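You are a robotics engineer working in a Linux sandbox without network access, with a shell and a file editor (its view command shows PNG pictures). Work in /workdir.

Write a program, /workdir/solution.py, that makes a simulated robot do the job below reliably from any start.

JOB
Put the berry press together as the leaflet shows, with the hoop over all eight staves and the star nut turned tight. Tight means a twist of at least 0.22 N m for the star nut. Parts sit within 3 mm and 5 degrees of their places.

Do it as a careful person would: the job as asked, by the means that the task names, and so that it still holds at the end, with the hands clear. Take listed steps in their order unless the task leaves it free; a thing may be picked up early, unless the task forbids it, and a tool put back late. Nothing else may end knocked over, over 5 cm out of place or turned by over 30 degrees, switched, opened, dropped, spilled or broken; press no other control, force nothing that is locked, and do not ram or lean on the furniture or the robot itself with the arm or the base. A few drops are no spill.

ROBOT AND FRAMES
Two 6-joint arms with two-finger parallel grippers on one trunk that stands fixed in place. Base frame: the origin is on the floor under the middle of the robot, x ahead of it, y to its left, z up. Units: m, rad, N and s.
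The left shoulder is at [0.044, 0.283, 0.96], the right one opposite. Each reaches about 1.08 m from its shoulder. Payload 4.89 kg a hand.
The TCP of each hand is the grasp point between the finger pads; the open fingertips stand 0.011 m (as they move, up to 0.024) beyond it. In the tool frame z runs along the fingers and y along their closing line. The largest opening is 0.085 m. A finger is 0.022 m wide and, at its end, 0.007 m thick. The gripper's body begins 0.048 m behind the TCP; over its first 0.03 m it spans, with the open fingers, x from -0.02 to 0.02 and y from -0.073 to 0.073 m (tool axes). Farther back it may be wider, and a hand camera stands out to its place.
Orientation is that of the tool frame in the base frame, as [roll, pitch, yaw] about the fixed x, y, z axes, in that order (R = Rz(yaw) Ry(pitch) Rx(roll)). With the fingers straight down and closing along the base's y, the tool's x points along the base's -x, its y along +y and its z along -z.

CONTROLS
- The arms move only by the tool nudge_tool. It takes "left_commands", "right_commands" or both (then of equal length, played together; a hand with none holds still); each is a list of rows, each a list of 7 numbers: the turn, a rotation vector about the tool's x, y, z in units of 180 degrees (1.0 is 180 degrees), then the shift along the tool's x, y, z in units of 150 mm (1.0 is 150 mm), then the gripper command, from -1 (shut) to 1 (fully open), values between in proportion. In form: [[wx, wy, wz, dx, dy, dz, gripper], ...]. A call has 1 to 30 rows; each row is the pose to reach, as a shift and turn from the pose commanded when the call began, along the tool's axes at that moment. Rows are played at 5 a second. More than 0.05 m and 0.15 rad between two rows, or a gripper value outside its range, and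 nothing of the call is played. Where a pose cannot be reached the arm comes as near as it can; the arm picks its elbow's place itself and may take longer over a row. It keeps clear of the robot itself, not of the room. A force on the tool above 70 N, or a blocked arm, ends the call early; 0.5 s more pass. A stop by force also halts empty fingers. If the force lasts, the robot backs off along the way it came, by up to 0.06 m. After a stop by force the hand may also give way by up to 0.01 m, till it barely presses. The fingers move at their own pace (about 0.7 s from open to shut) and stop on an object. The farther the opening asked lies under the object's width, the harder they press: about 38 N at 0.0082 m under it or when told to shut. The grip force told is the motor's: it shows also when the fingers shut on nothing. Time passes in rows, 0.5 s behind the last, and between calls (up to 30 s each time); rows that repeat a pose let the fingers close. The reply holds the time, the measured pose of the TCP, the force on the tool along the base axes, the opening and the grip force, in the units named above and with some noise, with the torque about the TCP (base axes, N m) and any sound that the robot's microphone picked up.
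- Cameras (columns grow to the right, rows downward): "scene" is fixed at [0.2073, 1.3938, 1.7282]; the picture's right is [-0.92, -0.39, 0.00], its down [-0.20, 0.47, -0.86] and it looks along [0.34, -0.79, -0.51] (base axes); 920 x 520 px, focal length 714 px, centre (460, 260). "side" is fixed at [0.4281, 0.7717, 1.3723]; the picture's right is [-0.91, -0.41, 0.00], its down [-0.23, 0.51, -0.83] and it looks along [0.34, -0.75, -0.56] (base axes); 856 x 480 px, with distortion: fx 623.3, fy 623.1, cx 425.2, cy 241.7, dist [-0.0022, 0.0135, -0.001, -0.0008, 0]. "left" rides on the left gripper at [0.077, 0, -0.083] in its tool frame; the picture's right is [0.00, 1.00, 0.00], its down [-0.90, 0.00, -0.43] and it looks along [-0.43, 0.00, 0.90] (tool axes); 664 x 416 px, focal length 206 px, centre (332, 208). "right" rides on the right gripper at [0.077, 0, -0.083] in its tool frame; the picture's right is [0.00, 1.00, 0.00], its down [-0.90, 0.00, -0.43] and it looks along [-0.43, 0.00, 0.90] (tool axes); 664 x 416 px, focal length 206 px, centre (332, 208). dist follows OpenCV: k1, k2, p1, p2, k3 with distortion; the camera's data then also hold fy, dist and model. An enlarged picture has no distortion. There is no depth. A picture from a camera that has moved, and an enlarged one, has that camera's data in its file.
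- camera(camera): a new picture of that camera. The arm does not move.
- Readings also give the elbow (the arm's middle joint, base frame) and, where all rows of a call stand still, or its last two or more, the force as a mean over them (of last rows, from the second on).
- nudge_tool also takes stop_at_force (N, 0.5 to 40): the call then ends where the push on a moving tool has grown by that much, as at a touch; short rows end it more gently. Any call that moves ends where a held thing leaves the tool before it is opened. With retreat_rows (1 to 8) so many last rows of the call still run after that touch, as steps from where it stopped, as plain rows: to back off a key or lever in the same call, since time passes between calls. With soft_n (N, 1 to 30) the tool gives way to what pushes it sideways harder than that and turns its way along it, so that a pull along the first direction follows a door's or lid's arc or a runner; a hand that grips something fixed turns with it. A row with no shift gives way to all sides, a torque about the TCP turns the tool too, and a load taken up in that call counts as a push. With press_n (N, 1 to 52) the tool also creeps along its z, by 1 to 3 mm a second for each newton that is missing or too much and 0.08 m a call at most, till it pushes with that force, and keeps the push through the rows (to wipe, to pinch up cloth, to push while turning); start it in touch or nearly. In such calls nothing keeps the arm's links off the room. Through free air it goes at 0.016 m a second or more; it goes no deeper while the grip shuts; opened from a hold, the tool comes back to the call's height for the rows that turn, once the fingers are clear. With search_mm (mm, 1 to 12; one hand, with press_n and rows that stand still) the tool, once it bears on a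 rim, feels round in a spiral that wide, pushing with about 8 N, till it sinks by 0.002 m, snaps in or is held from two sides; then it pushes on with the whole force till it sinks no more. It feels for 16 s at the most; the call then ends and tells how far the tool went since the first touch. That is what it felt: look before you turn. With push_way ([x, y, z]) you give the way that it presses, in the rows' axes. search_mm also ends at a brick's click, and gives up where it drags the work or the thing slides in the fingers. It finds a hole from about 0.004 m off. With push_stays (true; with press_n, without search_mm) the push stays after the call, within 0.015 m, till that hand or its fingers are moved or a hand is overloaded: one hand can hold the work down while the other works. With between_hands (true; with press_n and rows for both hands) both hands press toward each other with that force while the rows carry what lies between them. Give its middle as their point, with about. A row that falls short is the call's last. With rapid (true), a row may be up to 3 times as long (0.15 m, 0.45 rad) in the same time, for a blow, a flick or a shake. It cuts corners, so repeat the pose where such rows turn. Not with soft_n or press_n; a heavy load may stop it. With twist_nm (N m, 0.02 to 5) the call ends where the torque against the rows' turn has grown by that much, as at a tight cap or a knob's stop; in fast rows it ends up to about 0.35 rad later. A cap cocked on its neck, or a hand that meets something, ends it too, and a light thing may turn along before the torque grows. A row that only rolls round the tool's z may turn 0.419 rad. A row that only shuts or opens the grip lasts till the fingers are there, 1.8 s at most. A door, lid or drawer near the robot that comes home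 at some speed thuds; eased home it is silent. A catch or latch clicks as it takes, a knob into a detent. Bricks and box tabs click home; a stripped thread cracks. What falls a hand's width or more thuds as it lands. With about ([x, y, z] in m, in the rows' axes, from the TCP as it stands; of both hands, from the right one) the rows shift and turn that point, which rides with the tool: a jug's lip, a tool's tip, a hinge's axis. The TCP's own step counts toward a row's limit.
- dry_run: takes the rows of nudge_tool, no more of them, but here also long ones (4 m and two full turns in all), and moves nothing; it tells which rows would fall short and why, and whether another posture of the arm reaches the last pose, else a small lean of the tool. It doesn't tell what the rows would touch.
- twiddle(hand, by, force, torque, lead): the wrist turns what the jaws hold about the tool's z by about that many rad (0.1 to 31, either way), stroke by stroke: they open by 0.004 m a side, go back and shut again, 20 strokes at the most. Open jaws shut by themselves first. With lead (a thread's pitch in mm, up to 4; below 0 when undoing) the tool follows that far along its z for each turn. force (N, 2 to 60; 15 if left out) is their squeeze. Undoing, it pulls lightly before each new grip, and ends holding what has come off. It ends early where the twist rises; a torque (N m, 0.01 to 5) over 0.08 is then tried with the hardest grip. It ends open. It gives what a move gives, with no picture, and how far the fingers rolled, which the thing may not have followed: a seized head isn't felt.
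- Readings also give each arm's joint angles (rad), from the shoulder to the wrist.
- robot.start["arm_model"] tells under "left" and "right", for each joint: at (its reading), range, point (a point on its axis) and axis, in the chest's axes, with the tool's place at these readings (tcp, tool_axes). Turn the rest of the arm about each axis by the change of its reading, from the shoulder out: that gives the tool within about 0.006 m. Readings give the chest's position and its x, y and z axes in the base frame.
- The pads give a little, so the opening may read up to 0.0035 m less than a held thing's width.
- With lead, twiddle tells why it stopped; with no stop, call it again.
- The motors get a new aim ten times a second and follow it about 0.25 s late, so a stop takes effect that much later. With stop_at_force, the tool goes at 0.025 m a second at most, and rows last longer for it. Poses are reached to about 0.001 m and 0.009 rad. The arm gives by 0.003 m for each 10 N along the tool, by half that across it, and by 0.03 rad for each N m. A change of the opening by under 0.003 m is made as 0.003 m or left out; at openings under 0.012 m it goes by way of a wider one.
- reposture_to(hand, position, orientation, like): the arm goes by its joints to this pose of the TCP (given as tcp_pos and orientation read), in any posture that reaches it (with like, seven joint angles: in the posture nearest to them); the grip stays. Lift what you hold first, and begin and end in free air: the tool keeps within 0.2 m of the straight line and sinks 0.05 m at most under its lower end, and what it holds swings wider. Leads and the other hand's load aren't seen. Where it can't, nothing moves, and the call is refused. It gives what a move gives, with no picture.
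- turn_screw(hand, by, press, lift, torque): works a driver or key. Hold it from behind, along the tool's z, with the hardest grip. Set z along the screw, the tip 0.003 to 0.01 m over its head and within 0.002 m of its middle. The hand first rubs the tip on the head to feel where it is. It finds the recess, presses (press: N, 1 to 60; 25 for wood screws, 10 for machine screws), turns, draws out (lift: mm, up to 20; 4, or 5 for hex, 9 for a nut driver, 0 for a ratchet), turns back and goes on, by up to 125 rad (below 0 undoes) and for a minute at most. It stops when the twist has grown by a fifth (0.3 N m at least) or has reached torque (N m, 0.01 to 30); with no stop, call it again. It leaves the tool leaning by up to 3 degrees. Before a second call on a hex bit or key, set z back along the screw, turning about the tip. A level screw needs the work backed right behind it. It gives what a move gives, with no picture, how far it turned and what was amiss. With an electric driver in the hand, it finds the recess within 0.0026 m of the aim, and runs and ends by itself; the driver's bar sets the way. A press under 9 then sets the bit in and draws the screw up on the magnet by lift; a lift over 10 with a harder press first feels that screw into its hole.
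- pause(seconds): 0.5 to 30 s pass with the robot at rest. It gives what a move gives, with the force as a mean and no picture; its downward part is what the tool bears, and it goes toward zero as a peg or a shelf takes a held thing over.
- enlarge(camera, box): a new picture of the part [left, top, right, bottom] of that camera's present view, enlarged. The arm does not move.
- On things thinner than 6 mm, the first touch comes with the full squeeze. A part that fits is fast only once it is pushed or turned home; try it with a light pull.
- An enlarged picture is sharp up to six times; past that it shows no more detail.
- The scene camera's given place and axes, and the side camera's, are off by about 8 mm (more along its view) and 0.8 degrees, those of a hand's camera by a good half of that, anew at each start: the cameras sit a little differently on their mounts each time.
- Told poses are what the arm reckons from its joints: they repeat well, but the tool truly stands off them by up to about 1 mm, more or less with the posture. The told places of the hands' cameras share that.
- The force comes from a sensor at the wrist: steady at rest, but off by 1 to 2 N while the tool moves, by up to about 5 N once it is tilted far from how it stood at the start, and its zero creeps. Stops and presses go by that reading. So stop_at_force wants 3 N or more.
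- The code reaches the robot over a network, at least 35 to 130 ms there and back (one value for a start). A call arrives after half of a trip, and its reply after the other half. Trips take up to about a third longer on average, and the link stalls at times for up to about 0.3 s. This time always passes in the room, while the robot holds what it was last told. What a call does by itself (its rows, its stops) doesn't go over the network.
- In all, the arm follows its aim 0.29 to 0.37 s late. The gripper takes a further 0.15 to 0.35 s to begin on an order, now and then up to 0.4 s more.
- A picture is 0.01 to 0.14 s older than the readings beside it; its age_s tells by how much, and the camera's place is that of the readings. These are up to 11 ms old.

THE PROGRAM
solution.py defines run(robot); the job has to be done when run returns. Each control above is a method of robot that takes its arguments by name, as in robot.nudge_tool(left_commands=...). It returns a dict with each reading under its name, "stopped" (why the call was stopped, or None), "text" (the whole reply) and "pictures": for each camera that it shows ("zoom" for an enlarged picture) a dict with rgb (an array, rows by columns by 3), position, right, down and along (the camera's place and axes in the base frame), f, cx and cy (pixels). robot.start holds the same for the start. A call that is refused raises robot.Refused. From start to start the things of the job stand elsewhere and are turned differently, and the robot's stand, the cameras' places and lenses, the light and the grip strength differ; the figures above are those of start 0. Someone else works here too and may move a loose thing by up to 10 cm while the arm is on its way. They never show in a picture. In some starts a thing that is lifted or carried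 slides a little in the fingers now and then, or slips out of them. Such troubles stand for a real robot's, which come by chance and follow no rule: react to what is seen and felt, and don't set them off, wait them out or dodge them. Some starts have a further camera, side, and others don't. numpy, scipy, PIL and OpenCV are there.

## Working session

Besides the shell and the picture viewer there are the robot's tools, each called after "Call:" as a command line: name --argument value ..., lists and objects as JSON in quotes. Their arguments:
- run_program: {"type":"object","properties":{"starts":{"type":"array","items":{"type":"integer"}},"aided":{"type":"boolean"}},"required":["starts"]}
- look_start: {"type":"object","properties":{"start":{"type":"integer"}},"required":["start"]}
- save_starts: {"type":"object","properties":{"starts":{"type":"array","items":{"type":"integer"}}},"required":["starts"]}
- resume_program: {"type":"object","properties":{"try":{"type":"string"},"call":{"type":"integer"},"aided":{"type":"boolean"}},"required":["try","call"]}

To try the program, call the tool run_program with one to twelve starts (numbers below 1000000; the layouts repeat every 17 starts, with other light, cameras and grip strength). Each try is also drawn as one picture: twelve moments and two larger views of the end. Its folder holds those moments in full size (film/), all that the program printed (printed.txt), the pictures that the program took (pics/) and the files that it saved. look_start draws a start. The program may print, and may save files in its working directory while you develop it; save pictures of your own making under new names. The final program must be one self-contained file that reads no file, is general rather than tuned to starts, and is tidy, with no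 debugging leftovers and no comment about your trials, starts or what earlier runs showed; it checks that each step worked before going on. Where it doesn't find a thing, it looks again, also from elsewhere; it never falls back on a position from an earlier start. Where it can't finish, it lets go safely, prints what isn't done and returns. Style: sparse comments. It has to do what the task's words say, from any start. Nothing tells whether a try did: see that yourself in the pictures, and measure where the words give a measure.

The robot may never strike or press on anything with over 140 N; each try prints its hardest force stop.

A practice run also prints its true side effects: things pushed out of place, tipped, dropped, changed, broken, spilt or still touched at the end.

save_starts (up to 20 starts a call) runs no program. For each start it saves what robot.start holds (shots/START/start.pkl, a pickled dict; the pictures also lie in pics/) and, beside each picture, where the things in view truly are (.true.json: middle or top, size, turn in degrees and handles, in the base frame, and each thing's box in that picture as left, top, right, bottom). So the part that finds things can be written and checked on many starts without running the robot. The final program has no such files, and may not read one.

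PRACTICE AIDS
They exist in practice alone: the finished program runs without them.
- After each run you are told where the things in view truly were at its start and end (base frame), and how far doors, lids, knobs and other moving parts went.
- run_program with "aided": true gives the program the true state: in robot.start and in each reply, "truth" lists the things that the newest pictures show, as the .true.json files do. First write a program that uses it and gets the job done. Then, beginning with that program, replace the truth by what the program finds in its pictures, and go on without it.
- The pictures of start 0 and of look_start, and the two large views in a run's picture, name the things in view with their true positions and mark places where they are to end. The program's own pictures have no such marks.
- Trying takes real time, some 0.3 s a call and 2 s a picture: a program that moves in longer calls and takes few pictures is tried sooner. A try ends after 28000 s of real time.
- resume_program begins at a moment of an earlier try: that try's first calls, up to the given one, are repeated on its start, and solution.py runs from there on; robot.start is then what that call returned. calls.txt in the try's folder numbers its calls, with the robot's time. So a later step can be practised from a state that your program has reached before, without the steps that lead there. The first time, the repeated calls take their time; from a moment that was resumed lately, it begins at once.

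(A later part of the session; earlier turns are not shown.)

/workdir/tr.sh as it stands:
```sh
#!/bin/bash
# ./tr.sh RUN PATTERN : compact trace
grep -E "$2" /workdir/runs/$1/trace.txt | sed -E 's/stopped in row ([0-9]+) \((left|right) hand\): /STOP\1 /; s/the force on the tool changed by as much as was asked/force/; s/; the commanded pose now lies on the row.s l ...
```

```bash
cd /workdir && ./tr.sh 015_start0 "screw_down" 220 | awk 'NR<=30 || NR>255'
```

```text
284 r set_part/screw_down t 540.0 n 2 at [768.3,45.2,960.0] err [-0.0,-0.0,1.5] [0.0,-0.0,-0.0] F [0.0,-1.2,2.5] T [0.31,0.04,0.0] w 53.6 
285 r screw_down/swing t 542.0 n 6 at [766.0,44.8,959.9] err [0.2,0.2,0.0] [0.23,-0.1,-0.42] F [2.1,-0.9,4.5] T [0.14,0.33,0.13] w 53.6 
286 r screw_down/swing t 544.1 n 6 at [763.3,45.4,959.8] err [-0.1,0.1,0.1] [0.1,-0.29,-0.49] F [3.9,-1.6,4.1] T [0.24,0.43,0.26] w 53.6 
287 r screw_down/swing t 545.2 n 2 at [763.0,45.6,959.8] err [-0.1,0.1,0.1] [0.1,-0.26,-0.3] F [3.2,-1.4,3.1] T [0.19,0.38,0.2] w 53.6 
288 r screw_down/swing t 546.4 n 2 at [762.8,45.8,959.8] err [0.0,0.1,0.1] [0.03,-0.15,-0.23] F [2.9,-0.8,3.3] T [0.26,0.28,0.21] w 53.6 
289 r screw_down/swing t 547.5 n 2 at [762.5,46.2,959.6] err [-0.0,0.3,-0.0] [0.02,-0.15,-0.36] F [4.0,-1.1,4.0] T [0.27,0.39,0.25] w 53.6 
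290 r screw_down/swing t 548.6 n 2 at [762.3,46.4,959.5] err [0.0,0.3,-0.1] [-0.03,-0.19,-0.05] F [4.1,-1.5,4.6] T [0.19,0.44,0.23] w 53.6 
291 r screw_down/swing t 549.7 n 2 at [762.0,46.7,959.5] err [-0.1,0.3,-0.1] [-0.08,-0.22,-0.48] F [3.7,-0.3,4.1] T [0.16,0.45,0.23] w 53.6 
292 r screw_down/swing t 550.9 n 2 at [761.9,46.9,959.3] err [0.1,0.2,-0.3] [-0.03,-0.31,-0.44] F [3.4,-0.7,4.6] T [0.17,0.43,0.21] w 53.6 
293 r screw_down/swing t 552.0 n 2 at [761.7,47.2,959.3] err [0.0,0.2,-0.3] [-0.04,-0.23,-0.19] F [3.3,-1.1,3.5] T [0.19,0.37,0.18] w 53.6 
294 r screw_down/swing t 553.1 n 2 at [761.6,47.4,959.4] err [0.1,0.1,-0.2] [-0.03,-0.28,0.02] F [3.4,-0.9,3.7] T [0.23,0.45,0.22] w 53.6 
295 r screw_down/swing t 554.3 n 2 at [761.4,47.7,959.3] err [0.1,0.1,-0.2] [-0.07,-0.22,-0.39] F [3.8,-0.4,4.3] T [0.21,0.48,0.23] w 53.6 
296 r screw_down/swing t 555.4 n 2 at [761.3,48.0,959.3] err [0.1,0.1,-0.2] [-0.1,-0.34,-0.19] F [4.3,-0.3,4.0] T [0.13,0.41,0.18] w 53.6 
297 r screw_down/swing t 556.5 n 2 at [761.2,48.4,959.3] err [0.1,0.2,-0.2] [-0.07,-0.32,-0.01] F [3.6,-1.1,4.5] T [0.27,0.4,0.19] w 53.6 
298 r screw_down/swing t 557.7 n 2 at [761.0,48.8,959.5] err [-0.0,0.2,0.0] [-0.09,-0.31,-0.08] F [2.3,2.2,4.8] T [0.11,0.4,0.15] w 53.6 
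299 r screw_down/swing t 558.8 n 2 at [760.9,49.1,959.4] err [-0.1,0.2,-0.1] [-0.11,-0.31,0.03] F [3.7,1.2,5.1] T [0.12,0.39,0.12] w 53.6 
300 r screw_down/swing t 559.9 n 2 at [761.1,49.4,959.4] err [0.1,0.1,-0.0] [-0.13,-0.35,-0.27] F [2.9,1.3,4.2] T [0.21,0.42,0.17] w 53.6 
301 r screw_down/swing t 561.0 n 2 at [761.1,49.7,959.4] err [0.2,0.1,-0.0] [-0.1,-0.17,-0.14] F [2.5,2.1,4.1] T [0.18,0.41,0.15] w 53.6 
302 r screw_down/swing t 562.2 n 2 at [761.2,50.1,959.4] err [0.2,0.2,0.0] [-0.12,-0.22,-0.05] F [2.3,2.3,5.2] T [0.17,0.3,0.11] w 53.6 
303 r screw_down/swing t 563.3 n 2 at [761.2,50.4,959.4] err [0.2,0.1,0.0] [-0.13,-0.21,-0.23] F [2.2,1.9,3.8] T [0.13,0.26,0.1] w 53.6 
304 r screw_down/swing t 564.4 n 2 at [761.0,50.7,959.3] err [-0.1,0.1,-0.1] [-0.06,-0.28,0.09] F [1.9,2.1,4.1] T [0.15,0.3,0.11] w 53.6 
305 r screw_down/swing t 565.6 n 2 at [761.1,51.1,959.2] err [-0.1,0.1,-0.1] [-0.08,-0.28,-0.2] F [1.6,2.5,4.5] T [0.12,0.28,0.09] w 53.6 
306 r screw_down/swing t 566.7 n 2 at [761.6,51.6,959.4] err [0.3,0.3,0.1] [-0.1,-0.27,0.02] F [5.9,3.8,4.5] T [0.14,0.32,0.13] w 53.6 
307 r screw_down/swing t 567.8 n 2 at [761.7,51.9,959.4] err [0.3,0.3,0.1] [-0.14,-0.31,-0.22] F [6.6,4.9,4.2] T [0.13,0.28,0.07] w 53.6 
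308 r screw_down/swing t 568.9 n 2 at [761.7,52.0,959.2] err [0.1,0.1,-0.1] [-0.13,-0.25,-0.12] F [5.0,3.8,4.6] T [0.07,0.3,0.04] w 53.6 
309 r screw_down/swing t 570.1 n 2 at [761.9,52.3,959.2] err [0.2,0.1,-0.1] [-0.21,-0.34,-0.3] F [5.0,3.8,4.8] T [0.11,0.28,0.07] w 53.6 
310 r screw_down/swing t 571.2 n 2 at [761.9,52.5,959.2] err [-0.0,0.0,-0.0] [-0.23,-0.33,-0.08] F [5.3,5.0,4.8] T [0.06,0.26,0.04] w 53.6 
311 r screw_down/swing t 572.3 n 2 at [762.1,52.8,959.2] err [-0.1,0.0,-0.0] [-0.26,-0.31,-0.1] F [5.0,4.8,4.3] T [0.15,0.19,0.06] w 53.6 
312 r screw_down/swing t 573.5 n 2 at [762.3,53.0,959.2] err [-0.1,-0.0,-0.0] [-0.28,-0.29,0.01] F [5.1,5.4,4.0] T [0.05,0.25,0.03] w 53.6 
313 r screw_down/swing t 574.6 n 2 at [762.7,53.2,959.0] err [0.1,-0.1,-0.2] [-0.3,-0.27,-0.29] F [4.8,5.3,2.9] T [0.04,0.14,0.07] w 53.6 
557 r screw_down/swing t 892.9 n 2 at [761.5,47.7,954.2] err [-0.3,-0.2,0.1] [0.0,0.21,-0.04] F [2.8,-1.2,1.5] T [0.23,0.37,0.2] w 54.0 
558 r screw_down/swing t 894.0 n 2 at [761.4,48.0,954.2] err [-0.3,-0.2,0.2] [0.02,0.21,-0.28] F [3.4,-0.9,1.0] T [0.12,0.41,0.15] w 54.0 
559 r screw_down/swing t 895.1 n 2 at [761.2,48.6,954.2] err [-0.4,0.1,0.2] [0.03,0.21,-0.06] F [2.5,-0.9,1.4] T [0.19,0.4,0.15] w 54.0 
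560 r screw_down/swing t 896.4 n 2 at [761.1,49.0,954.2] err [-0.5,0.2,0.2] [0.05,0.2,-0.24] F [3.2,-1.2,2.1] T [0.23,0.44,0.18] w 54.0 
561 r screw_down/swing t 897.5 n 2 at [761.1,49.1,954.1] err [-0.4,0.0,0.1] [0.01,0.19,-0.1] F [1.2,0.4,1.2] T [0.31,0.32,0.11] w 54.0 
562 r screw_down/swing t 898.6 n 2 at [761.1,49.4,954.0] err [-0.4,0.0,0.0] [0.08,0.19,-0.2] F [1.2,3.3,1.3] T [0.12,0.23,0.12] w 54.0 
563 r screw_down/swing t 899.8 n 2 at [761.2,49.9,954.1] err [-0.3,0.2,0.1] [0.09,0.19,-0.17] F [0.8,2.2,0.9] T [0.2,0.28,0.1] w 54.0 
564 r screw_down/swing t 900.9 n 2 at [761.2,50.2,954.1] err [-0.3,0.2,0.2] [0.1,0.18,-0.24] F [0.9,1.9,1.4] T [0.25,0.25,0.14] w 54.0 
565 r screw_down/swing t 902.0 n 2 at [761.2,50.4,954.2] err [-0.4,0.1,0.3] [0.11,0.17,-0.07] F [1.0,3.0,0.9] T [0.14,0.2,0.1] w 54.0 
566 r screw_down/swing t 903.2 n 2 at [761.3,50.8,954.2] err [-0.3,0.2,0.3] [0.13,0.17,-0.14] F [0.9,3.7,1.7] T [0.17,0.27,0.08] w 54.0 
567 r screw_down/swing t 904.3 n 2 at [761.3,50.9,954.1] err [-0.4,0.0,0.2] [-0.01,0.08,-0.03] F [1.7,3.7,1.2] T [0.32,0.45,0.05] w 54.0 
568 r screw_down/swing t 905.4 n 2 at [761.4,51.3,954.1] err [-0.4,0.1,0.2] [0.11,0.04,-0.16] F [-0.1,2.5,1.1] T [0.34,0.25,0.07] w 54.0 
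569 r screw_down/swing t 906.6 n 2 at [761.5,51.8,953.9] err [-0.5,0.4,0.1] [0.03,-0.12,0.05] F [-0.2,3.0,1.2] T [0.27,0.21,0.04] w 54.0 
570 r screw_down/swing t 907.7 n 2 at [761.6,52.0,953.9] err [-0.5,0.3,0.1] [0.11,-0.18,-0.02] F [4.9,4.5,1.3] T [0.15,0.24,0.1] w 54.0 
571 r screw_down/swing t 908.8 n 2 at [761.8,52.3,953.9] err [-0.5,0.3,0.1] [0.17,-0.09,-0.15] F [4.1,5.2,1.2] T [0.19,0.17,0.1] w 54.0 
572 r screw_down/swing t 910.0 n 2 at [762.2,52.4,954.1] err [-0.2,0.2,0.3] [0.11,0.01,-0.26] F [2.7,4.7,1.4] T [0.19,-0.01,0.05] w 54.0 
573 r screw_down/swing t 911.1 n 2 at [762.4,52.6,954.0] err [-0.2,0.2,0.2] [0.15,-0.11,0.0] F [3.0,6.3,1.2] T [0.07,0.09,0.07] w 54.0 
574 r screw_down/swing t 912.2 n 2 at [762.6,52.9,954.0] err [-0.2,0.2,0.3] [0.23,-0.04,-0.29] F [3.3,6.5,0.8] T [0.11,0.05,0.07] w 54.0 
575 r screw_down/swing t 913.4 n 2 at [762.9,53.3,953.8] err [-0.2,0.4,0.1] [0.22,-0.06,-0.13] F [3.4,5.9,1.6] T [0.15,0.11,0.06] w 54.0 
576 r screw_down/swing t 914.5 n 2 at [763.1,53.5,953.8] err [-0.2,0.4,0.1] [0.23,-0.19,-0.1] F [2.7,6.6,1.9] T [0.08,-0.01,0.06] w 54.0 
577 r screw_down/swing t 915.6 n 2 at [763.4,53.7,953.8] err [-0.2,0.5,0.1] [0.19,-0.16,-0.19] F [2.6,6.4,1.1] T [0.07,-0.04,0.08] w 54.0 
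578 r screw_down/swing t 916.8 n 2 at [763.5,53.8,953.8] err [-0.2,0.5,0.1] [0.16,-0.12,-0.22] F [0.7,4.8,1.2] T [0.2,-0.28,0.07] w 54.0 
 fit screw_down [11] q 0.80 at [765.9,49.8,923.3] moved [-0.2,0.1,-0.2] [0.0,0.0,0.01]
583 r screw_down/swing t 927.4 n 24 at [767.7,45.1,954.6] err [-0.4,-0.6,0.9] [0.02,-0.08,-0.48] F [0.0,-0.9,0.1] T [0.17,-0.03,-0.03] w 58.8 
584 r set_part/screw_down t 928.5 n 2 at [767.7,45.0,954.7] err [-0.4,-0.7,1.0] [0.12,-0.02,-0.42] F [0.2,-1.0,-0.1] T [0.19,0.01,-0.02] w 58.8 
585 r screw_down/jaws t 930.7 n 5 at [768.5,45.3,955.1] err [0.4,-0.4,1.4] [0.15,-0.07,-0.45] F [3.9,0.5,1.8] T [0.24,0.0,-0.05] w 54.0 
586 r screw_down/swing t 932.6 n 6 at [765.9,44.7,954.8] err [-0.1,0.1,-0.2] [0.11,-0.05,0.24] F [6.0,-0.7,2.3] T [0.33,0.29,0.13] w 54.0 
587 r screw_down/swing t 933.7 n 2 at [765.5,44.7,954.7] err [-0.2,0.1,-0.2] [0.05,-0.06,-0.06] F [6.1,-0.4,1.4] T [0.3,0.33,0.15] w 54.0 
588 r screw_down/swing t 934.9 n 2 at [765.2,44.9,954.9] err [-0.1,0.3,-0.0] [0.11,-0.07,0.16] F [6.6,-0.7,1.1] T [0.38,0.11,0.17] w 54.0 
589 r screw_down/swing t 936.0 n 2 at [764.8,44.9,954.9] err [-0.2,0.3,0.0] [0.1,-0.07,0.15] F [6.4,-1.0,1.6] T [0.41,0.06,0.17] w 54.0 
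590 r screw_down/swing t 937.2 n 2 at [764.7,44.7,954.9] err [0.0,-0.0,0.0] [0.21,-0.11,-0.03] F [7.6,-0.6,1.9] T [0.26,0.34,0.21] w 54.0 
591 r screw_down/swing t 938.3 n 2 at [764.4,44.9,954.9] err [0.1,0.1,0.0] [-0.13,-0.01,0.13] F [7.0,0.6,1.4] T [0.21,0.35,0.15] w 54.0 
592 r screw_down/swing t 939.4 n 2 at [764.0,45.1,954.7] err [-0.0,0.2,-0.1] [0.08,-0.09,0.35] F [7.3,0.4,2.0] T [0.26,0.36,0.2] w 54.0 
593 r screw_down/swing t 940.5 n 2 at [763.7,45.2,954.7] err [0.0,0.1,-0.1] [0.18,-0.15,0.05] F [7.1,-0.5,2.3] T [0.28,0.31,0.23] w 54.0 
594 r screw_down/swing t 941.7 n 2 at [763.4,45.4,954.7] err [0.0,0.2,-0.1] [0.07,-0.1,0.15] F [6.7,-0.8,2.1] T [0.27,0.12,0.18] w 54.0 
595 r screw_down/swing t 942.8 n 2 at [763.2,45.6,954.7] err [0.1,0.2,-0.1] [0.06,-0.11,0.37] F [6.2,0.5,1.7] T [0.21,0.07,0.17] w 54.0 
596 r screw_down/swing t 944.0 n 2 at [762.5,45.9,954.7] err [-0.3,0.3,-0.1] [0.07,-0.27,0.2] F [7.3,0.3,2.4] T [0.26,0.38,0.25] w 54.0 
597 r screw_down/swing t 945.1 n 2 at [762.3,46.1,954.7] err [-0.3,0.2,-0.0] [0.02,-0.23,0.3] F [6.6,-0.7,1.7] T [0.32,0.21,0.24] w 54.0 
598 r screw_down/swing t 946.2 n 2 at [762.1,46.4,954.7] err [-0.2,0.3,-0.0] [-0.04,-0.19,0.18] F [6.9,-0.3,1.4] T [0.25,0.17,0.21] w 54.0 
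599 r screw_down/swing t 947.4 n 2 at [762.1,46.8,954.6] err [0.0,0.4,-0.1] [-0.12,-0.1,0.17] F [6.7,0.2,1.1] T [0.26,0.19,0.22] w 54.0 
600 r screw_down/swing t 948.5 n 2 at [761.9,47.1,954.5] err [0.0,0.5,-0.2] [-0.17,-0.12,0.07] F [6.7,-0.9,1.1] T [0.27,0.2,0.21] w 54.0 
601 r screw_down/swing t 949.6 n 2 at [761.7,47.0,954.7] err [0.0,0.1,0.0] [-0.15,-0.15,0.35] F [7.1,-0.5,1.0] T [0.18,0.34,0.19] w 54.0 
602 r screw_down/swing t 950.8 n 2 at [761.5,47.3,954.7] err [0.0,0.1,0.1] [-0.18,-0.22,0.03] F [7.2,0.2,0.7] T [0.21,0.39,0.22] w 54.0 
603 r screw_down/swing t 951.9 n 2 at [761.3,47.8,954.6] err [-0.0,0.3,-0.0] [-0.15,-0.31,0.25] F [7.2,0.3,1.0] T [0.15,0.33,0.17] w 54.0 
604 r screw_down/swing t 953.0 n 2 at [761.3,48.1,954.6] err [0.1,0.2,-0.0] [-0.16,-0.17,0.2] F [6.6,2.0,1.4] T [0.22,0.17,0.19] w 54.0 
605 r screw_down/swing t 954.2 n 2 at [761.3,48.7,954.4] err [0.2,0.5,-0.2] [-0.17,-0.16,0.08] F [5.9,2.9,1.8] T [0.14,0.35,0.19] w 54.0 
606 r screw_down/swing t 955.3 n 2 at [761.2,49.0,954.4] err [0.2,0.5,-0.2] [-0.17,-0.21,0.35] F [6.2,2.7,1.8] T [0.16,0.35,0.18] w 54.0 
607 r screw_down/swing t 956.4 n 2 at [761.1,49.2,954.5] err [0.1,0.3,-0.0] [-0.18,-0.25,0.28] F [7.0,2.5,1.3] T [0.19,0.34,0.18] w 54.0 
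608 r screw_down/swing t 957.5 n 2 at [761.1,49.6,954.5] err [0.2,0.4,-0.0] [-0.2,-0.18,0.5] F [5.9,3.8,1.4] T [0.08,0.29,0.13] w 54.0 
609 r screw_down/swing t 958.7 n 2 at [760.9,49.7,954.5] err [-0.0,0.1,-0.0] [-0.21,-0.16,0.25] F [5.7,2.9,1.9] T [0.17,0.35,0.15] w 54.0 
610 r screw_down/swing t 959.8 n 2 at [760.9,50.1,954.4] err [-0.0,0.2,-0.1] [-0.22,-0.15,0.41] F [6.7,2.3,1.2] T [0.15,0.32,0.14] w 54.0 
611 r screw_down/swing t 960.9 n 2 at [761.1,50.5,954.5] err [0.1,0.3,0.0] [-0.31,-0.24,0.26] F [6.2,2.6,1.4] T [0.14,0.24,0.13] w 54.0 
612 r screw_down/swing t 962.1 n 2 at [761.1,50.8,954.5] err [0.1,0.2,0.1] [-0.31,-0.16,0.14] F [5.6,3.3,1.6] T [0.15,0.2,0.14] w 54.0 
613 r screw_down/swing t 963.2 n 2 at [761.1,51.2,954.4] err [-0.0,0.3,-0.0] [-0.27,-0.15,0.38] F [5.1,4.2,1.2] T [0.08,0.24,0.11] w 54.0 
614 r screw_down/swing t 964.3 n 2 at [761.3,51.5,954.4] err [0.1,0.3,-0.0] [-0.28,-0.13,0.26] F [6.0,3.3,1.9] T [0.11,0.3,0.1] w 54.0 
615 r screw_down/swing t 965.5 n 2 at [761.5,51.9,954.2] err [0.1,0.3,-0.2] [-0.29,-0.11,0.19] F [5.7,3.2,2.0] T [0.11,0.2,0.07] w 54.0 
616 r screw_down/swing t 966.6 n 2 at [761.7,52.2,954.2] err [0.2,0.3,-0.2] [-0.4,-0.17,0.27] F [5.1,3.0,1.5] T [0.14,0.15,0.11] w 54.0 
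617 r screw_down/swing t 967.8 n 2 at [761.9,52.3,954.5] err [0.2,0.1,0.1] [-0.36,-0.17,0.17] F [5.3,3.6,1.2] T [0.06,0.12,0.1] w 54.0 
618 r screw_down/swing t 968.9 n 2 at [762.1,52.6,954.5] err [0.2,0.1,0.2] [-0.35,-0.02,0.25] F [4.9,4.3,1.8] T [0.07,0.14,0.09] w 54.0 
619 r screw_down/swing t 970.0 n 2 at [762.4,53.1,954.3] err [0.3,0.4,-0.0] [-0.27,0.01,0.15] F [4.6,4.7,1.2] T [0.09,0.08,0.09] w 54.0 
620 r screw_down/swing t 971.1 n 2 at [762.6,53.3,954.2] err [0.3,0.3,-0.1] [-0.31,-0.01,0.36] F [4.3,4.3,1.6] T [0.05,0.1,0.09] w 54.0 
621 r screw_down/swing t 972.3 n 2 at [762.9,53.5,954.2] err [0.3,0.3,-0.1] [-0.26,0.05,0.3] F [4.4,4.0,1.0] T [0.11,0.04,0.1] w 54.0 
622 r screw_down/swing t 973.4 n 2 at [762.8,53.7,954.1] err [-0.1,0.2,-0.2] [-0.26,0.07,0.51] F [8.1,7.2,1.0] T [-0.02,-0.08,0.08] w 54.0 
623 r screw_down/swing t 974.5 n 2 at [763.0,53.9,954.1] err [-0.1,0.2,-0.1] [-0.23,0.04,0.3] F [8.1,6.6,1.1] T [0.06,-0.09,0.1] w 54.0 
624 r screw_down/swing t 975.6 n 2 at [763.3,54.0,954.1] err [0.0,0.3,-0.1] [-0.23,0.17,0.25] F [4.8,5.1,1.3] T [0.08,-0.04,0.11] w 54.0 
 fit screw_down [12] q 0.80 at [765.8,49.6,922.4] moved [-0.1,-0.1,-1.3] [0.0,-0.0,0.01]
629 r screw_down/swing t 986.3 n 24 at [767.5,43.6,954.5] err [-1.0,-1.7,0.3] [-0.46,-0.01,0.1] F [0.1,-2.0,-0.5] T [0.34,0.03,-0.06] w 58.8 
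630 r set_part/screw_down t 987.5 n 2 at [768.7,46.3,952.4] err [0.6,0.6,-0.4] [0.12,0.1,0.09] F [0.3,-1.3,-0.2] T [0.23,0.03,-0.03] w 58.8 
631 r screw_down/jaws t 989.6 n 5 at [768.2,45.7,952.8] err [0.1,-0.0,-0.0] [0.04,0.36,0.15] F [-3.7,-3.1,-0.1] T [0.24,-0.02,-0.03] w 54.0 
632 r screw_down/swing t 991.5 n 6 at [766.2,45.1,952.7] err [0.3,-0.0,0.0] [0.21,0.19,0.02] F [-2.3,-4.0,-0.3] T [0.31,0.17,0.12] w 54.0 
633 r screw_down/swing t 992.6 n 2 at [765.8,45.1,952.7] err [0.2,-0.1,0.1] [0.22,0.17,-0.04] F [1.7,-2.5,0.0] T [0.34,0.21,0.12] w 54.0 
634 r screw_down/swing t 993.8 n 2 at [765.5,45.1,952.5] err [0.2,-0.1,-0.1] [0.23,0.16,-0.11] F [1.3,-2.2,0.5] T [0.26,0.21,0.14] w 54.0 
635 r screw_down/swing t 994.9 n 2 at [765.3,45.2,952.4] err [0.3,-0.0,-0.2] [0.24,0.14,0.05] F [-0.6,-4.3,0.6] T [0.26,0.23,0.19] w 54.0 
636 r screw_down/swing t 996.0 n 2 at [764.6,45.4,952.3] err [-0.1,0.1,-0.3] [0.14,0.15,-0.13] F [-1.4,-4.5,0.8] T [0.28,0.29,0.22] w 54.0 
637 r screw_down/swing t 997.1 n 2 at [764.4,45.5,952.3] err [-0.0,0.1,-0.3] [0.15,0.14,0.31] F [-1.0,-4.5,0.5] T [0.3,0.36,0.27] w 54.0 
638 r screw_down/swing t 998.3 n 2 at [764.1,45.6,952.3] err [-0.0,0.1,-0.3] [0.16,0.13,0.07] F [-0.5,-3.1,0.5] T [0.21,0.33,0.25] w 54.0 
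639 r screw_down/swing t 999.4 n 2 at [764.0,45.9,952.4] err [0.2,0.2,-0.1] [0.17,0.12,0.29] F [-0.8,-4.0,0.6] T [0.3,0.35,0.26] w 54.0 
640 r screw_down/swing t 1000.5 n 2 at [763.7,46.1,952.4] err [0.1,0.3,-0.1] [0.18,0.11,0.05] F [-0.3,-3.4,1.1] T [0.18,0.29,0.22] w 54.0 
641 r screw_down/swing t 1001.7 n 2 at [763.5,46.2,952.3] err [0.2,0.2,-0.2] [0.19,0.09,-0.02] F [-1.5,-3.8,0.7] T [0.25,0.29,0.23] w 54.0 
642 r screw_down/swing t 1002.8 n 2 at [763.3,46.1,952.2] err [0.2,-0.1,-0.3] [0.19,0.08,0.2] F [-1.6,-3.8,0.5] T [0.31,0.29,0.25] w 54.0 
< truncated lines 111-151 >
...2 at [762.6,47.3,952.0] err [0.4,0.1,0.4] [0.21,0.02,-0.13] F [3.5,-3.0,0.7] T [0.08,0.4,0.12] w 54.0 
687 r screw_down/swing t 1061.2 n 2 at [762.4,47.6,951.9] err [0.4,0.1,0.4] [0.16,0.1,-0.14] F [2.9,-2.7,1.0] T [0.25,0.21,0.17] w 54.0 
688 r screw_down/swing t 1062.3 n 2 at [762.2,47.8,951.9] err [0.3,0.1,0.4] [0.21,-0.01,-0.15] F [2.4,-2.2,1.7] T [-0.07,0.27,0.1] w 54.0 
689 r screw_down/swing t 1063.5 n 2 at [762.1,48.1,951.9] err [0.3,0.1,0.4] [0.21,-0.03,0.01] F [3.7,-1.5,1.8] T [-0.22,0.25,0.12] w 54.0 
690 r screw_down/swing t 1064.6 n 2 at [762.1,48.4,952.0] err [0.4,0.1,0.5] [0.21,-0.04,-0.23] F [2.1,0.2,0.9] T [-0.18,0.05,0.11] w 54.0 
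691 r screw_down/swing t 1065.7 n 2 at [762.1,48.7,951.9] err [0.5,0.1,0.4] [0.18,0.06,-0.24] F [1.9,-1.7,1.8] T [0.03,0.31,0.13] w 54.0 
692 r screw_down/swing t 1066.9 n 2 at [762.0,48.9,951.9] err [0.4,-0.0,0.5] [0.2,-0.07,-0.25] F [2.3,-1.7,1.6] T [-0.19,0.15,0.05] w 54.0 
693 r screw_down/swing t 1068.0 n 2 at [762.0,49.3,951.9] err [0.5,0.1,0.5] [0.18,0.03,-0.04] F [1.2,-2.7,2.1] T [0.53,0.5,0.12] w 54.0 
694 r screw_down/swing t 1069.1 n 2 at [762.0,49.6,951.9] err [0.5,0.1,0.5] [0.19,0.02,-0.11] F [2.3,1.6,1.4] T [0.17,0.34,0.09] w 54.0 
695 r screw_down/swing t 1070.2 n 2 at [761.8,49.9,951.8] err [0.3,0.1,0.4] [0.19,0.01,-0.01] F [1.5,-1.7,1.6] T [0.16,0.24,0.09] w 54.0 
696 r screw_down/swing t 1071.4 n 2 at [761.8,50.2,951.7] err [0.2,0.1,0.3] [0.19,-0.01,-0.19] F [1.5,-1.1,1.7] T [0.29,0.36,0.08] w 54.0 
697 r screw_down/swing t 1072.5 n 2 at [761.9,50.4,951.6] err [0.3,-0.0,0.3] [0.19,-0.02,-0.03] F [2.5,-1.8,2.2] T [0.04,0.41,0.02] w 54.0 
698 r screw_down/swing t 1073.7 n 2 at [761.9,50.6,951.6] err [0.2,-0.1,0.3] [0.17,-0.09,-0.04] F [1.5,0.0,1.4] T [0.29,0.3,0.05] w 54.0 
699 r screw_down/swing t 1074.8 n 2 at [762.0,50.9,951.6] err [0.2,-0.1,0.3] [0.18,-0.05,-0.11] F [1.7,0.9,1.2] T [-0.03,0.18,0.03] w 54.0 
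700 r screw_down/swing t 1075.9 n 2 at [762.1,51.3,951.6] err [0.2,0.0,0.3] [0.15,-0.11,-0.01] F [1.1,-1.2,2.1] T [0.36,0.2,0.07] w 54.0 
701 r screw_down/swing t 1077.2 n 2 at [762.3,51.5,951.5] err [0.3,-0.1,0.2] [0.17,-0.07,-0.02] F [-0.2,-0.3,1.9] T [0.06,0.01,-0.01] w 54.0 
702 r screw_down/swing t 1078.3 n 2 at [762.4,51.8,951.5] err [0.2,-0.0,0.3] [0.14,-0.13,-0.26] F [1.1,-0.2,1.3] T [0.06,0.06,0.05] w 54.0 
703 r screw_down/swing t 1079.4 n 2 at [762.8,52.0,951.6] err [0.5,-0.1,0.4] [0.16,-0.09,0.02] F [1.2,0.0,1.7] T [0.02,0.05,0.0] w 54.0 
704 r screw_down/swing t 1080.6 n 2 at [763.0,52.3,951.6] err [0.5,-0.0,0.4] [0.15,-0.11,-0.39] F [1.3,-2.6,2.8] T [0.1,0.06,-0.03] w 54.0 
705 r screw_down/swing t 1081.7 n 2 at [763.1,52.5,951.6] err [0.4,-0.1,0.4] [0.15,-0.12,-0.23] F [1.5,-0.6,1.6] T [0.05,0.03,0.03] w 54.0 
706 r screw_down/swing t 1082.8 n 2 at [763.2,52.6,951.5] err [0.2,-0.2,0.3] [0.14,-0.13,0.1] F [2.3,-2.2,1.1] T [0.01,0.05,-0.01] w 54.0 
707 r screw_down/swing t 1084.0 n 2 at [763.5,52.8,951.4] err [0.3,-0.2,0.3] [0.13,-0.14,-0.25] F [0.5,-2.8,1.1] T [0.14,-0.1,0.07] w 54.0 
708 r screw_down/swing t 1085.1 n 2 at [763.7,53.0,951.4] err [0.3,-0.1,0.3] [0.12,-0.14,-0.15] F [1.5,-3.1,0.8] T [0.15,-0.08,0.02] w 54.0 
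709 r screw_down/swing t 1086.2 n 2 at [764.0,53.0,951.5] err [0.3,-0.3,0.4] [0.01,-0.21,-0.1] F [0.5,-2.9,1.4] T [0.11,-0.08,0.07] w 54.0 
 fit screw_down [14] q 0.80 at [766.0,49.6,920.9] moved [-0.1,0.1,-0.3] [-0.0,0.0,-0.16]
714 r screw_down/swing t 1096.3 n 24 at [767.9,45.9,952.0] err [-0.2,0.2,0.9] [0.27,0.06,-0.25] F [0.6,-1.5,-0.2] T [0.26,0.08,-0.03] w 58.8 
715 r set_part/screw_down t 1097.4 n 2 at [768.0,45.9,952.0] err [-0.1,0.2,0.8] [0.27,0.18,-0.32] F [0.7,-1.6,0.1] T [0.26,0.08,-0.04] w 58.8 
716 r screw_down/jaws t 1099.7 n 5 at [768.1,45.9,952.1] err [0.0,0.2,0.9] [0.32,0.09,-0.37] F [0.3,-2.5,0.7] T [0.24,0.09,-0.04] w 54.0 
717 r screw_down/swing t 1101.7 n 6 at [766.0,45.2,951.9] err [0.1,0.1,0.8] [0.38,-0.02,-0.42] F [1.3,-2.0,0.5] T [0.13,0.21,0.06] w 54.0 
718 r screw_down/swing t 1103.6 n 6 at [764.0,46.0,951.6] err [0.3,0.3,0.6] [0.28,0.06,-0.34] F [4.1,-1.3,1.0] T [0.48,0.68,0.21] w 54.0 
719 r screw_down/swing t 1104.7 n 2 at [763.8,46.1,951.6] err [0.3,0.2,0.7] [0.28,0.04,-0.12] F [3.4,-1.7,0.6] T [-0.01,0.16,0.11] w 54.0 
720 r screw_down/swing t 1105.9 n 2 at [763.6,46.3,951.6] err [0.4,0.2,0.7] [0.37,-0.05,-0.42] F [4.7,-1.6,1.0] T [0.11,0.29,0.14] w 54.0 
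721 r screw_down/swing t 1107.0 n 2 at [763.2,46.4,951.5] err [0.2,0.1,0.6] [0.32,-0.04,-0.2] F [3.8,-2.9,0.4] T [0.59,0.64,0.19] w 54.0 
722 r screw_down/swing t 1108.1 n 2 at [763.0,46.6,951.5] err [0.3,0.1,0.6] [0.36,-0.1,-0.1] F [1.9,-2.1,1.2] T [0.44,0.61,0.18] w 54.0 
723 r screw_down/swing t 1109.3 n 2 at [762.8,46.8,951.5] err [0.3,0.1,0.6] [0.31,-0.09,-0.34] F [4.7,-1.2,1.6] T [-0.15,0.25,0.14] w 54.0 
724 r screw_down/swing t 1110.4 n 2 at [762.6,47.1,951.6] err [0.2,0.2,0.8] [0.21,0.03,-0.24] F [4.1,-2.3,1.0] T [0.11,0.31,0.16] w 54.0 
725 r screw_down/swing t 1111.5 n 2 at [762.4,47.4,951.5] err [0.2,0.2,0.7] [0.12,-0.04,-0.29] F [3.7,-3.1,0.8] T [0.36,0.39,0.15] w 54.0 
726 r screw_down/swing t 1112.7 n 2 at [762.3,47.6,951.5] err [0.3,0.1,0.7] [0.12,-0.05,-0.19] F [2.4,-2.9,1.8] T [0.39,0.6,0.13] w 54.0 
727 r screw_down/swing t 1113.8 n 2 at [762.4,47.7,951.6] err [0.5,-0.0,0.8] [0.16,-0.16,-0.09] F [2.5,-2.5,1.8] T [-0.09,0.26,0.13] w 54.0 
728 r screw_down/swing t 1114.9 n 2 at [762.3,48.0,951.5] err [0.5,-0.0,0.7] [0.15,-0.17,-0.38] F [3.0,-3.3,2.5] T [0.11,0.39,0.12] w 54.0 
729 r screw_down/swing t 1116.0 n 2 at [762.2,48.2,951.5] err [0.5,-0.1,0.8] [0.14,-0.18,-0.28] F [2.3,-3.1,2.1] T [0.29,0.42,0.14] w 54.0 
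730 r screw_down/swing t 1117.3 n 2 at [761.9,48.7,951.4] err [0.3,0.1,0.7] [0.1,-0.08,-0.29] F [2.2,0.7,1.4] T [-0.3,0.13,0.06] w 54.0 
731 r screw_down/swing t 1118.4 n 2 at [761.9,49.0,951.4] err [0.3,0.1,0.7] [0.1,-0.08,-0.24] F [1.0,-3.0,1.3] T [0.14,0.31,0.11] w 54.0 
732 r screw_down/swing t 1119.6 n 2 at [762.0,49.4,951.4] err [0.5,0.2,0.7] [0.08,0.02,-0.37] F [1.7,-4.2,0.9] T [0.37,0.48,0.05] w 54.0 
733 r screw_down/swing t 1120.7 n 2 at [762.0,49.6,951.3] err [0.5,0.1,0.6] [0.08,0.02,-0.1] F [-0.2,-3.2,2.0] T [0.54,0.43,0.1] w 54.0 
734 r screw_down/swing t 1121.9 n 2 at [762.0,49.9,951.3] err [0.5,0.1,0.7] [0.08,0.01,-0.46] F [4.3,-2.5,1.5] T [0.15,0.23,0.08] w 54.0 
735 r screw_down/swing t 1123.0 n 2 at [762.0,50.1,951.2] err [0.4,-0.0,0.6] [0.08,0.01,-0.3] F [1.0,-4.5,1.3] T [0.2,0.17,0.06] w 54.0 
736 r screw_down/swing t 1124.1 n 2 at [762.1,50.4,951.2] err [0.5,-0.0,0.6] [0.08,0.0,-0.08] F [5.9,-2.5,1.5] T [0.2,0.34,0.07] w 54.0 
737 r screw_down/swing t 1125.2 n 2 at [762.0,50.7,951.2] err [0.3,-0.0,0.6] [0.08,-0.0,-0.38] F [5.3,-1.2,2.0] T [0.15,0.32,0.04] w 54.0 
738 r screw_down/swing t 1126.4 n 2 at [762.1,50.9,951.1] err [0.3,-0.1,0.5] [0.04,-0.12,-0.27] F [4.3,-1.2,1.3] T [0.08,0.17,0.04] w 54.0 
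739 r screw_down/swing t 1127.5 n 2 at [762.2,51.2,951.1] err [0.3,-0.1,0.6] [0.08,-0.14,-0.03] F [5.1,-1.2,1.5] T [0.14,0.23,0.03] w 54.0 
740 r screw_down/swing t 1128.6 n 2 at [762.4,51.3,951.1] err [0.4,-0.3,0.6] [0.03,-0.12,-0.35] F [5.1,-1.6,1.7] T [0.08,0.17,-0.01] w 54.0 
741 r screw_down/swing t 1129.8 n 2 at [762.5,51.6,951.1] err [0.3,-0.2,0.6] [0.11,-0.18,-0.14] F [4.4,-1.8,1.5] T [0.18,0.11,0.07] w 54.0 
742 r screw_down/swing t 1130.9 n 2 at [762.7,51.8,951.1] err [0.4,-0.3,0.6] [0.09,-0.19,-0.44] F [2.6,-1.5,1.6] T [0.0,0.07,0.02] w 54.0 
743 r screw_down/swing t 1132.0 n 2 at [762.8,52.0,951.0] err [0.3,-0.3,0.5] [0.08,-0.19,-0.11] F [3.2,-1.3,1.5] T [0.18,0.09,0.04] w 54.0 
744 r screw_down/swing t 1133.2 n 2 at [763.0,52.2,951.0] err [0.3,-0.4,0.6] [0.15,-0.12,-0.12] F [3.7,-0.7,1.4] T [0.14,-0.06,0.07] w 54.0 
745 r screw_down/swing t 1134.3 n 2 at [763.2,52.4,951.0] err [0.2,-0.4,0.6] [0.14,-0.13,-0.01] F [4.8,-0.7,1.5] T [0.07,0.04,0.02] w 54.0 
746 r screw_down/swing t 1135.4 n 2 at [763.5,52.9,950.9] err [0.3,-0.1,0.5] [0.13,-0.14,-0.42] F [4.0,-0.7,1.7] T [0.18,0.07,0.03] w 54.0 
747 r screw_down/swing t 1136.5 n 2 at [763.7,53.1,950.9] err [0.3,-0.0,0.5] [0.12,-0.14,-0.03] F [3.4,-0.8,1.3] T [0.08,-0.09,0.1] w 54.0 
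748 r screw_down/swing t 1137.7 n 2 at [764.0,53.2,950.9] err [0.3,-0.1,0.5] [0.16,-0.12,-0.39] F [3.9,-0.6,1.3] T [0.07,-0.06,0.1] w 54.0 
 fit screw_down [15] q 0.79 at [766.0,49.8,919.9] moved [-0.2,0.2,-0.7] [0.0,-0.0,-0.03]
753 r screw_down/swing t 1148.4 n 24 at [767.5,46.1,951.6] err [-0.6,0.4,1.2] [0.17,0.12,-0.49] F [0.9,-1.4,0.2] T [0.24,0.11,-0.03] w 58.8 
754 r set_part/screw_down t 1149.5 n 2 at [768.8,45.5,950.2] err [0.7,-0.2,-0.0] [0.19,0.09,-0.11] F [0.4,-1.1,-0.4] T [0.24,0.07,-0.04] w 58.8 
755 r screw_down/jaws t 1151.8 n 5 at [768.4,45.4,950.4] err [0.3,-0.3,0.2] [0.14,0.18,-0.06] F [1.1,-0.4,-0.3] T [0.21,0.03,-0.05] w 54.0 
756 r screw_down/swing t 1153.8 n 6 at [765.9,44.8,950.2] err [-0.0,-0.3,0.1] [0.38,0.08,0.15] F [0.7,-2.2,0.3] T [0.15,0.0,0.04] w 54.0 
757 r screw_down/swing t 1155.7 n 6 at [763.7,45.5,950.0] err [-0.0,-0.2,0.0] [0.37,-0.12,0.01] F [2.5,-1.4,1.3] T [0.07,0.3,0.19] w 54.0 
758 r screw_down/swing t 1156.8 n 2 at [763.5,45.7,950.0] err [0.0,-0.2,0.1] [0.36,-0.14,0.23] F [2.4,-2.0,0.7] T [0.6,0.69,0.18] w 54.0 
759 r screw_down/swing t 1158.0 n 2 at [763.2,45.9,950.0] err [-0.0,-0.2,0.1] [0.35,-0.17,0.05] F [2.6,-1.2,0.8] T [0.45,0.56,0.18] w 54.0 
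760 r screw_down/swing t 1159.1 n 2 at [763.0,45.9,950.0] err [0.0,-0.4,0.1] [0.34,-0.19,0.03] F [1.7,-2.2,0.5] T [0.58,0.63,0.18] w 54.0 
761 r screw_down/swing t 1160.2 n 2 at [762.8,46.1,949.9] err [0.1,-0.4,0.0] [0.33,-0.22,0.2] F [4.6,-2.8,1.0] T [0.17,0.49,0.14] w 54.0 
762 r screw_down/swing t 1161.3 n 2 at [762.6,46.4,949.9] err [0.1,-0.3,0.0] [0.12,-0.02,0.01] F [3.1,-0.7,1.4] T [-0.14,0.11,0.12] w 54.0 
763 r screw_down/swing t 1162.5 n 2 at [762.4,46.8,949.8] err [0.0,-0.1,-0.0] [0.17,0.0,0.26] F [2.2,-3.0,1.4] T [0.55,0.67,0.18] w 54.0 
764 r screw_down/swing t 1163.6 n 2 at [762.2,47.0,949.8] err [0.0,-0.2,-0.0] [0.12,-0.04,-0.07] F [2.5,0.0,1.7] T [-0.29,-0.06,0.11] w 54.0 
765 r screw_down/swing t 1164.7 n 2 at [762.1,47.3,949.8] err [0.1,-0.2,0.0] [0.12,-0.05,0.32] F [2.9,1.0,1.3] T [0.0,0.21,0.17] w 54.0 
766 r screw_down/swing t 1165.9 n 2 at [761.8,47.6,949.7] err [-0.1,-0.1,-0.1] [0.01,-0.1,-0.03] F [1.3,-2.7,2.9] T [0.53,0.66,0.14] w 54.0 
767 r screw_down/swing t 1167.0 n 2 at [761.7,47.9,949.7] err [-0.1,-0.1,-0.1] [0.11,-0.06,0.13] F [2.2,-1.8,2.5] T [-0.23,0.18,0.03] w 54.0 
768 r screw_down/swing t 1168.1 n 2 at [761.5,48.3,949.9] err [-0.2,-0.0,0.2] [0.11,-0.07,0.12] F [2.4,-1.8,2.5] T [-0.09,0.32,0.09] w 54.0 
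769 r screw_down/swing t 1169.3 n 2 at [761.4,48.6,949.9] err [-0.2,-0.0,0.2] [0.1,-0.08,0.22] F [2.1,1.1,2.0] T [0.29,0.3,0.13] w 54.0 
770 r screw_down/swing t 1170.4 n 2 at [761.2,49.1,949.6] err [-0.4,0.2,-0.1] [0.1,-0.08,0.04] F [2.1,-0.3,1.4] T [-0.15,0.16,0.08] w 54.0 
771 r screw_down/swing t 1171.5 n 2 at [761.2,49.4,949.6] err [-0.3,0.2,-0.1] [0.09,-0.09,0.15] F [3.4,0.5,1.2] T [-0.04,0.18,0.07] w 54.0 
772 r screw_down/swing t 1172.7 n 2 at [761.3,49.6,949.8] err [-0.2,0.1,0.1] [0.08,0.02,0.19] F [2.3,1.0,1.6] T [0.25,0.22,0.07] w 54.0 
773 r screw_down/swing t 1173.8 n 2 at [761.3,50.0,949.8] err [-0.2,0.2,0.2] [0.08,0.01,-0.0] F [1.6,-0.6,1.2] T [0.36,0.3,0.06] w 54.0 
774 r screw_down/swing t 1175.0 n 2 at [761.6,50.3,949.7] err [0.0,0.2,0.1] [0.08,0.01,0.22] F [1.4,-0.3,1.7] T [-0.14,0.13,0.0] w 54.0 
775 r screw_down/swing t 1176.1 n 2 at [761.6,50.6,949.7] err [-0.0,0.2,0.1] [0.07,-0.05,-0.08] F [2.8,1.3,1.9] T [-0.13,0.2,-0.03] w 54.0 
776 r screw_down/swing t 1177.2 n 2 at [761.4,50.8,949.6] err [-0.3,0.1,0.0] [0.08,-0.0,0.14] F [1.6,-1.0,2.3] T [0.14,0.26,0.04] w 54.0 
777 r screw_down/swing t 1178.3 n 2 at [761.5,51.1,949.6] err [-0.3,0.1,0.0] [0.08,-0.01,0.24] F [1.2,-0.2,1.4] T [-0.11,0.15,-0.05] w 54.0 
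778 r screw_down/swing t 1180.3 n 2 at [761.7,51.4,949.6] err [-0.2,0.1,0.1] [0.11,0.04,-0.11] F [1.5,0.1,1.9] T [0.05,0.08,-0.01] w 54.0 
779 r screw_down/swing t 1181.5 n 2 at [761.9,51.7,949.6] err [-0.1,0.1,0.1] [0.14,0.08,0.11] F [-0.2,-1.5,1.3] T [0.17,0.11,0.04] w 54.0 
780 r screw_down/swing t 1182.6 n 2 at [762.1,51.9,949.7] err [-0.1,0.1,0.2] [0.17,0.12,0.21] F [1.0,0.3,1.2] T [0.01,0.09,0.0] w 54.0 
781 r screw_down/swing t 1183.7 n 2 at [762.3,52.1,949.7] err [-0.0,0.0,0.2] [0.18,0.11,0.03] F [-0.8,0.4,1.0] T [0.0,0.09,0.01] w 54.0 
782 r screw_down/swing t 1184.9 n 2 at [762.5,52.4,949.7] err [-0.0,0.1,0.2] [0.26,0.18,-0.04] F [-0.8,0.5,1.3] T [0.05,-0.05,0.04] w 54.0 
783 r screw_down/swing t 1186.0 n 2 at [762.6,52.9,949.6] err [-0.1,0.3,0.2] [0.35,0.25,0.01] F [-0.6,0.4,1.7] T [0.17,-0.13,0.05] w 54.0 
784 r screw_down/swing t 1187.1 n 2 at [762.8,53.2,949.6] err [-0.2,0.4,0.2] [0.2,0.07,0.05] F [-1.4,0.6,1.2] T [0.14,-0.01,0.05] w 54.0 
785 r screw_down/swing t 1188.2 n 2 at [763.0,53.3,949.6] err [-0.2,0.3,0.2] [0.29,0.12,0.16] F [-1.6,1.5,1.2] T [0.02,-0.09,0.0] w 54.0 
786 r screw_down/swing t 1189.5 n 2 at [763.5,53.2,949.6] err [0.1,0.1,0.2] [0.3,0.1,0.32] F [-0.5,0.9,1.1] T [-0.05,-0.14,0.06] w 54.0 
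787 r screw_down/swing t 1190.6 n 2 at [763.7,53.4,949.6] err [0.0,0.1,0.2] [0.11,-0.03,0.14] F [2.4,2.8,1.0] T [0.16,0.0,0.12] w 54.0 
 fit screw_down [16] q 0.82 at [765.8,49.6,919.3] moved [-0.1,-0.0,0.1] [-0.0,0.0,-1.3]
792 r screw_down/swing t 1202.1 n 24 at [767.0,45.8,950.5] err [-1.1,0.1,1.1] [0.04,0.12,-0.06] F [0.2,-1.1,-0.4] T [0.21,0.03,-0.06] w 58.8 
793 r set_part/screw_down t 1203.3 n 2 at [768.5,45.3,949.3] err [0.4,-0.4,-0.4] [0.04,0.12,-0.17] F [0.2,-1.7,-0.7] T [0.33,0.04,-0.07] w 58.8 
794 r screw_down/jaws t 1205.4 n 5 at [768.5,45.1,949.7] err [0.4,-0.6,0.0] [0.13,-0.14,-0.13] F [-2.8,-2.8,0.5] T [0.16,-0.03,-0.04] w 54.0 
795 r screw_down/swing t 1207.3 n 6 at [766.1,44.4,949.4] err [0.2,-0.7,-0.1] [0.1,-0.08,0.53] F [-1.9,-4.5,1.2] T [0.18,0.42,0.42] w 54.0 
 fit screw_down [17] q 0.87 at [766.0,49.4,918.9] moved [-0.1,-0.2,-0.1] [-0.0,-0.0,-0.09]
800 r screw_down/swing t 1214.2 n 5 at [769.4,45.3,948.9] err [1.3,-0.4,-0.6] [-0.06,-0.06,0.29] F [0.6,-1.4,-0.4] T [0.25,0.07,-0.05] w 58.8 
801 r set_part/screw_down t 1215.3 n 2 at [767.7,45.7,949.7] err [-0.4,-0.0,0.4] [-0.01,-0.03,-0.22] F [0.6,-1.6,-0.1] T [0.28,0.07,-0.06] w 58.8 
802 r screw_down/jaws t 1217.7 n 5 at [768.0,45.6,949.9] err [-0.1,-0.1,0.6] [-0.01,-0.03,-0.22] F [-1.3,-2.2,0.8] T [0.36,-0.22,0.06] w 54.0 
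803 r screw_down/swing t 1218.8 n 2 at [767.7,45.5,949.9] err [-0.1,-0.1,0.7] [-0.11,-0.09,0.51] F [5.5,0.8,0.0] T [0.3,0.11,0.35] w 54.0 
804 r screw_down/swing t 1219.9 n 2 at [767.4,45.5,949.9] err [-0.1,0.0,0.7] [0.0,-0.2,1.0] F [5.5,0.9,-0.8] T [0.2,0.36,0.46] w 54.0 
 fit screw_down [18] q 0.74 at [766.0,49.4,918.9] moved [-0.1,-0.0,-0.5] [0.0,-0.0,-0.05]
809 r set_part/screw_down t 1227.1 n 4 at [767.6,45.6,989.8] err [0.2,0.1,-0.1] [0.05,0.02,-1.38] F [1.0,-1.7,-0.1] T [0.29,0.13,-0.01] w 58.8 
```

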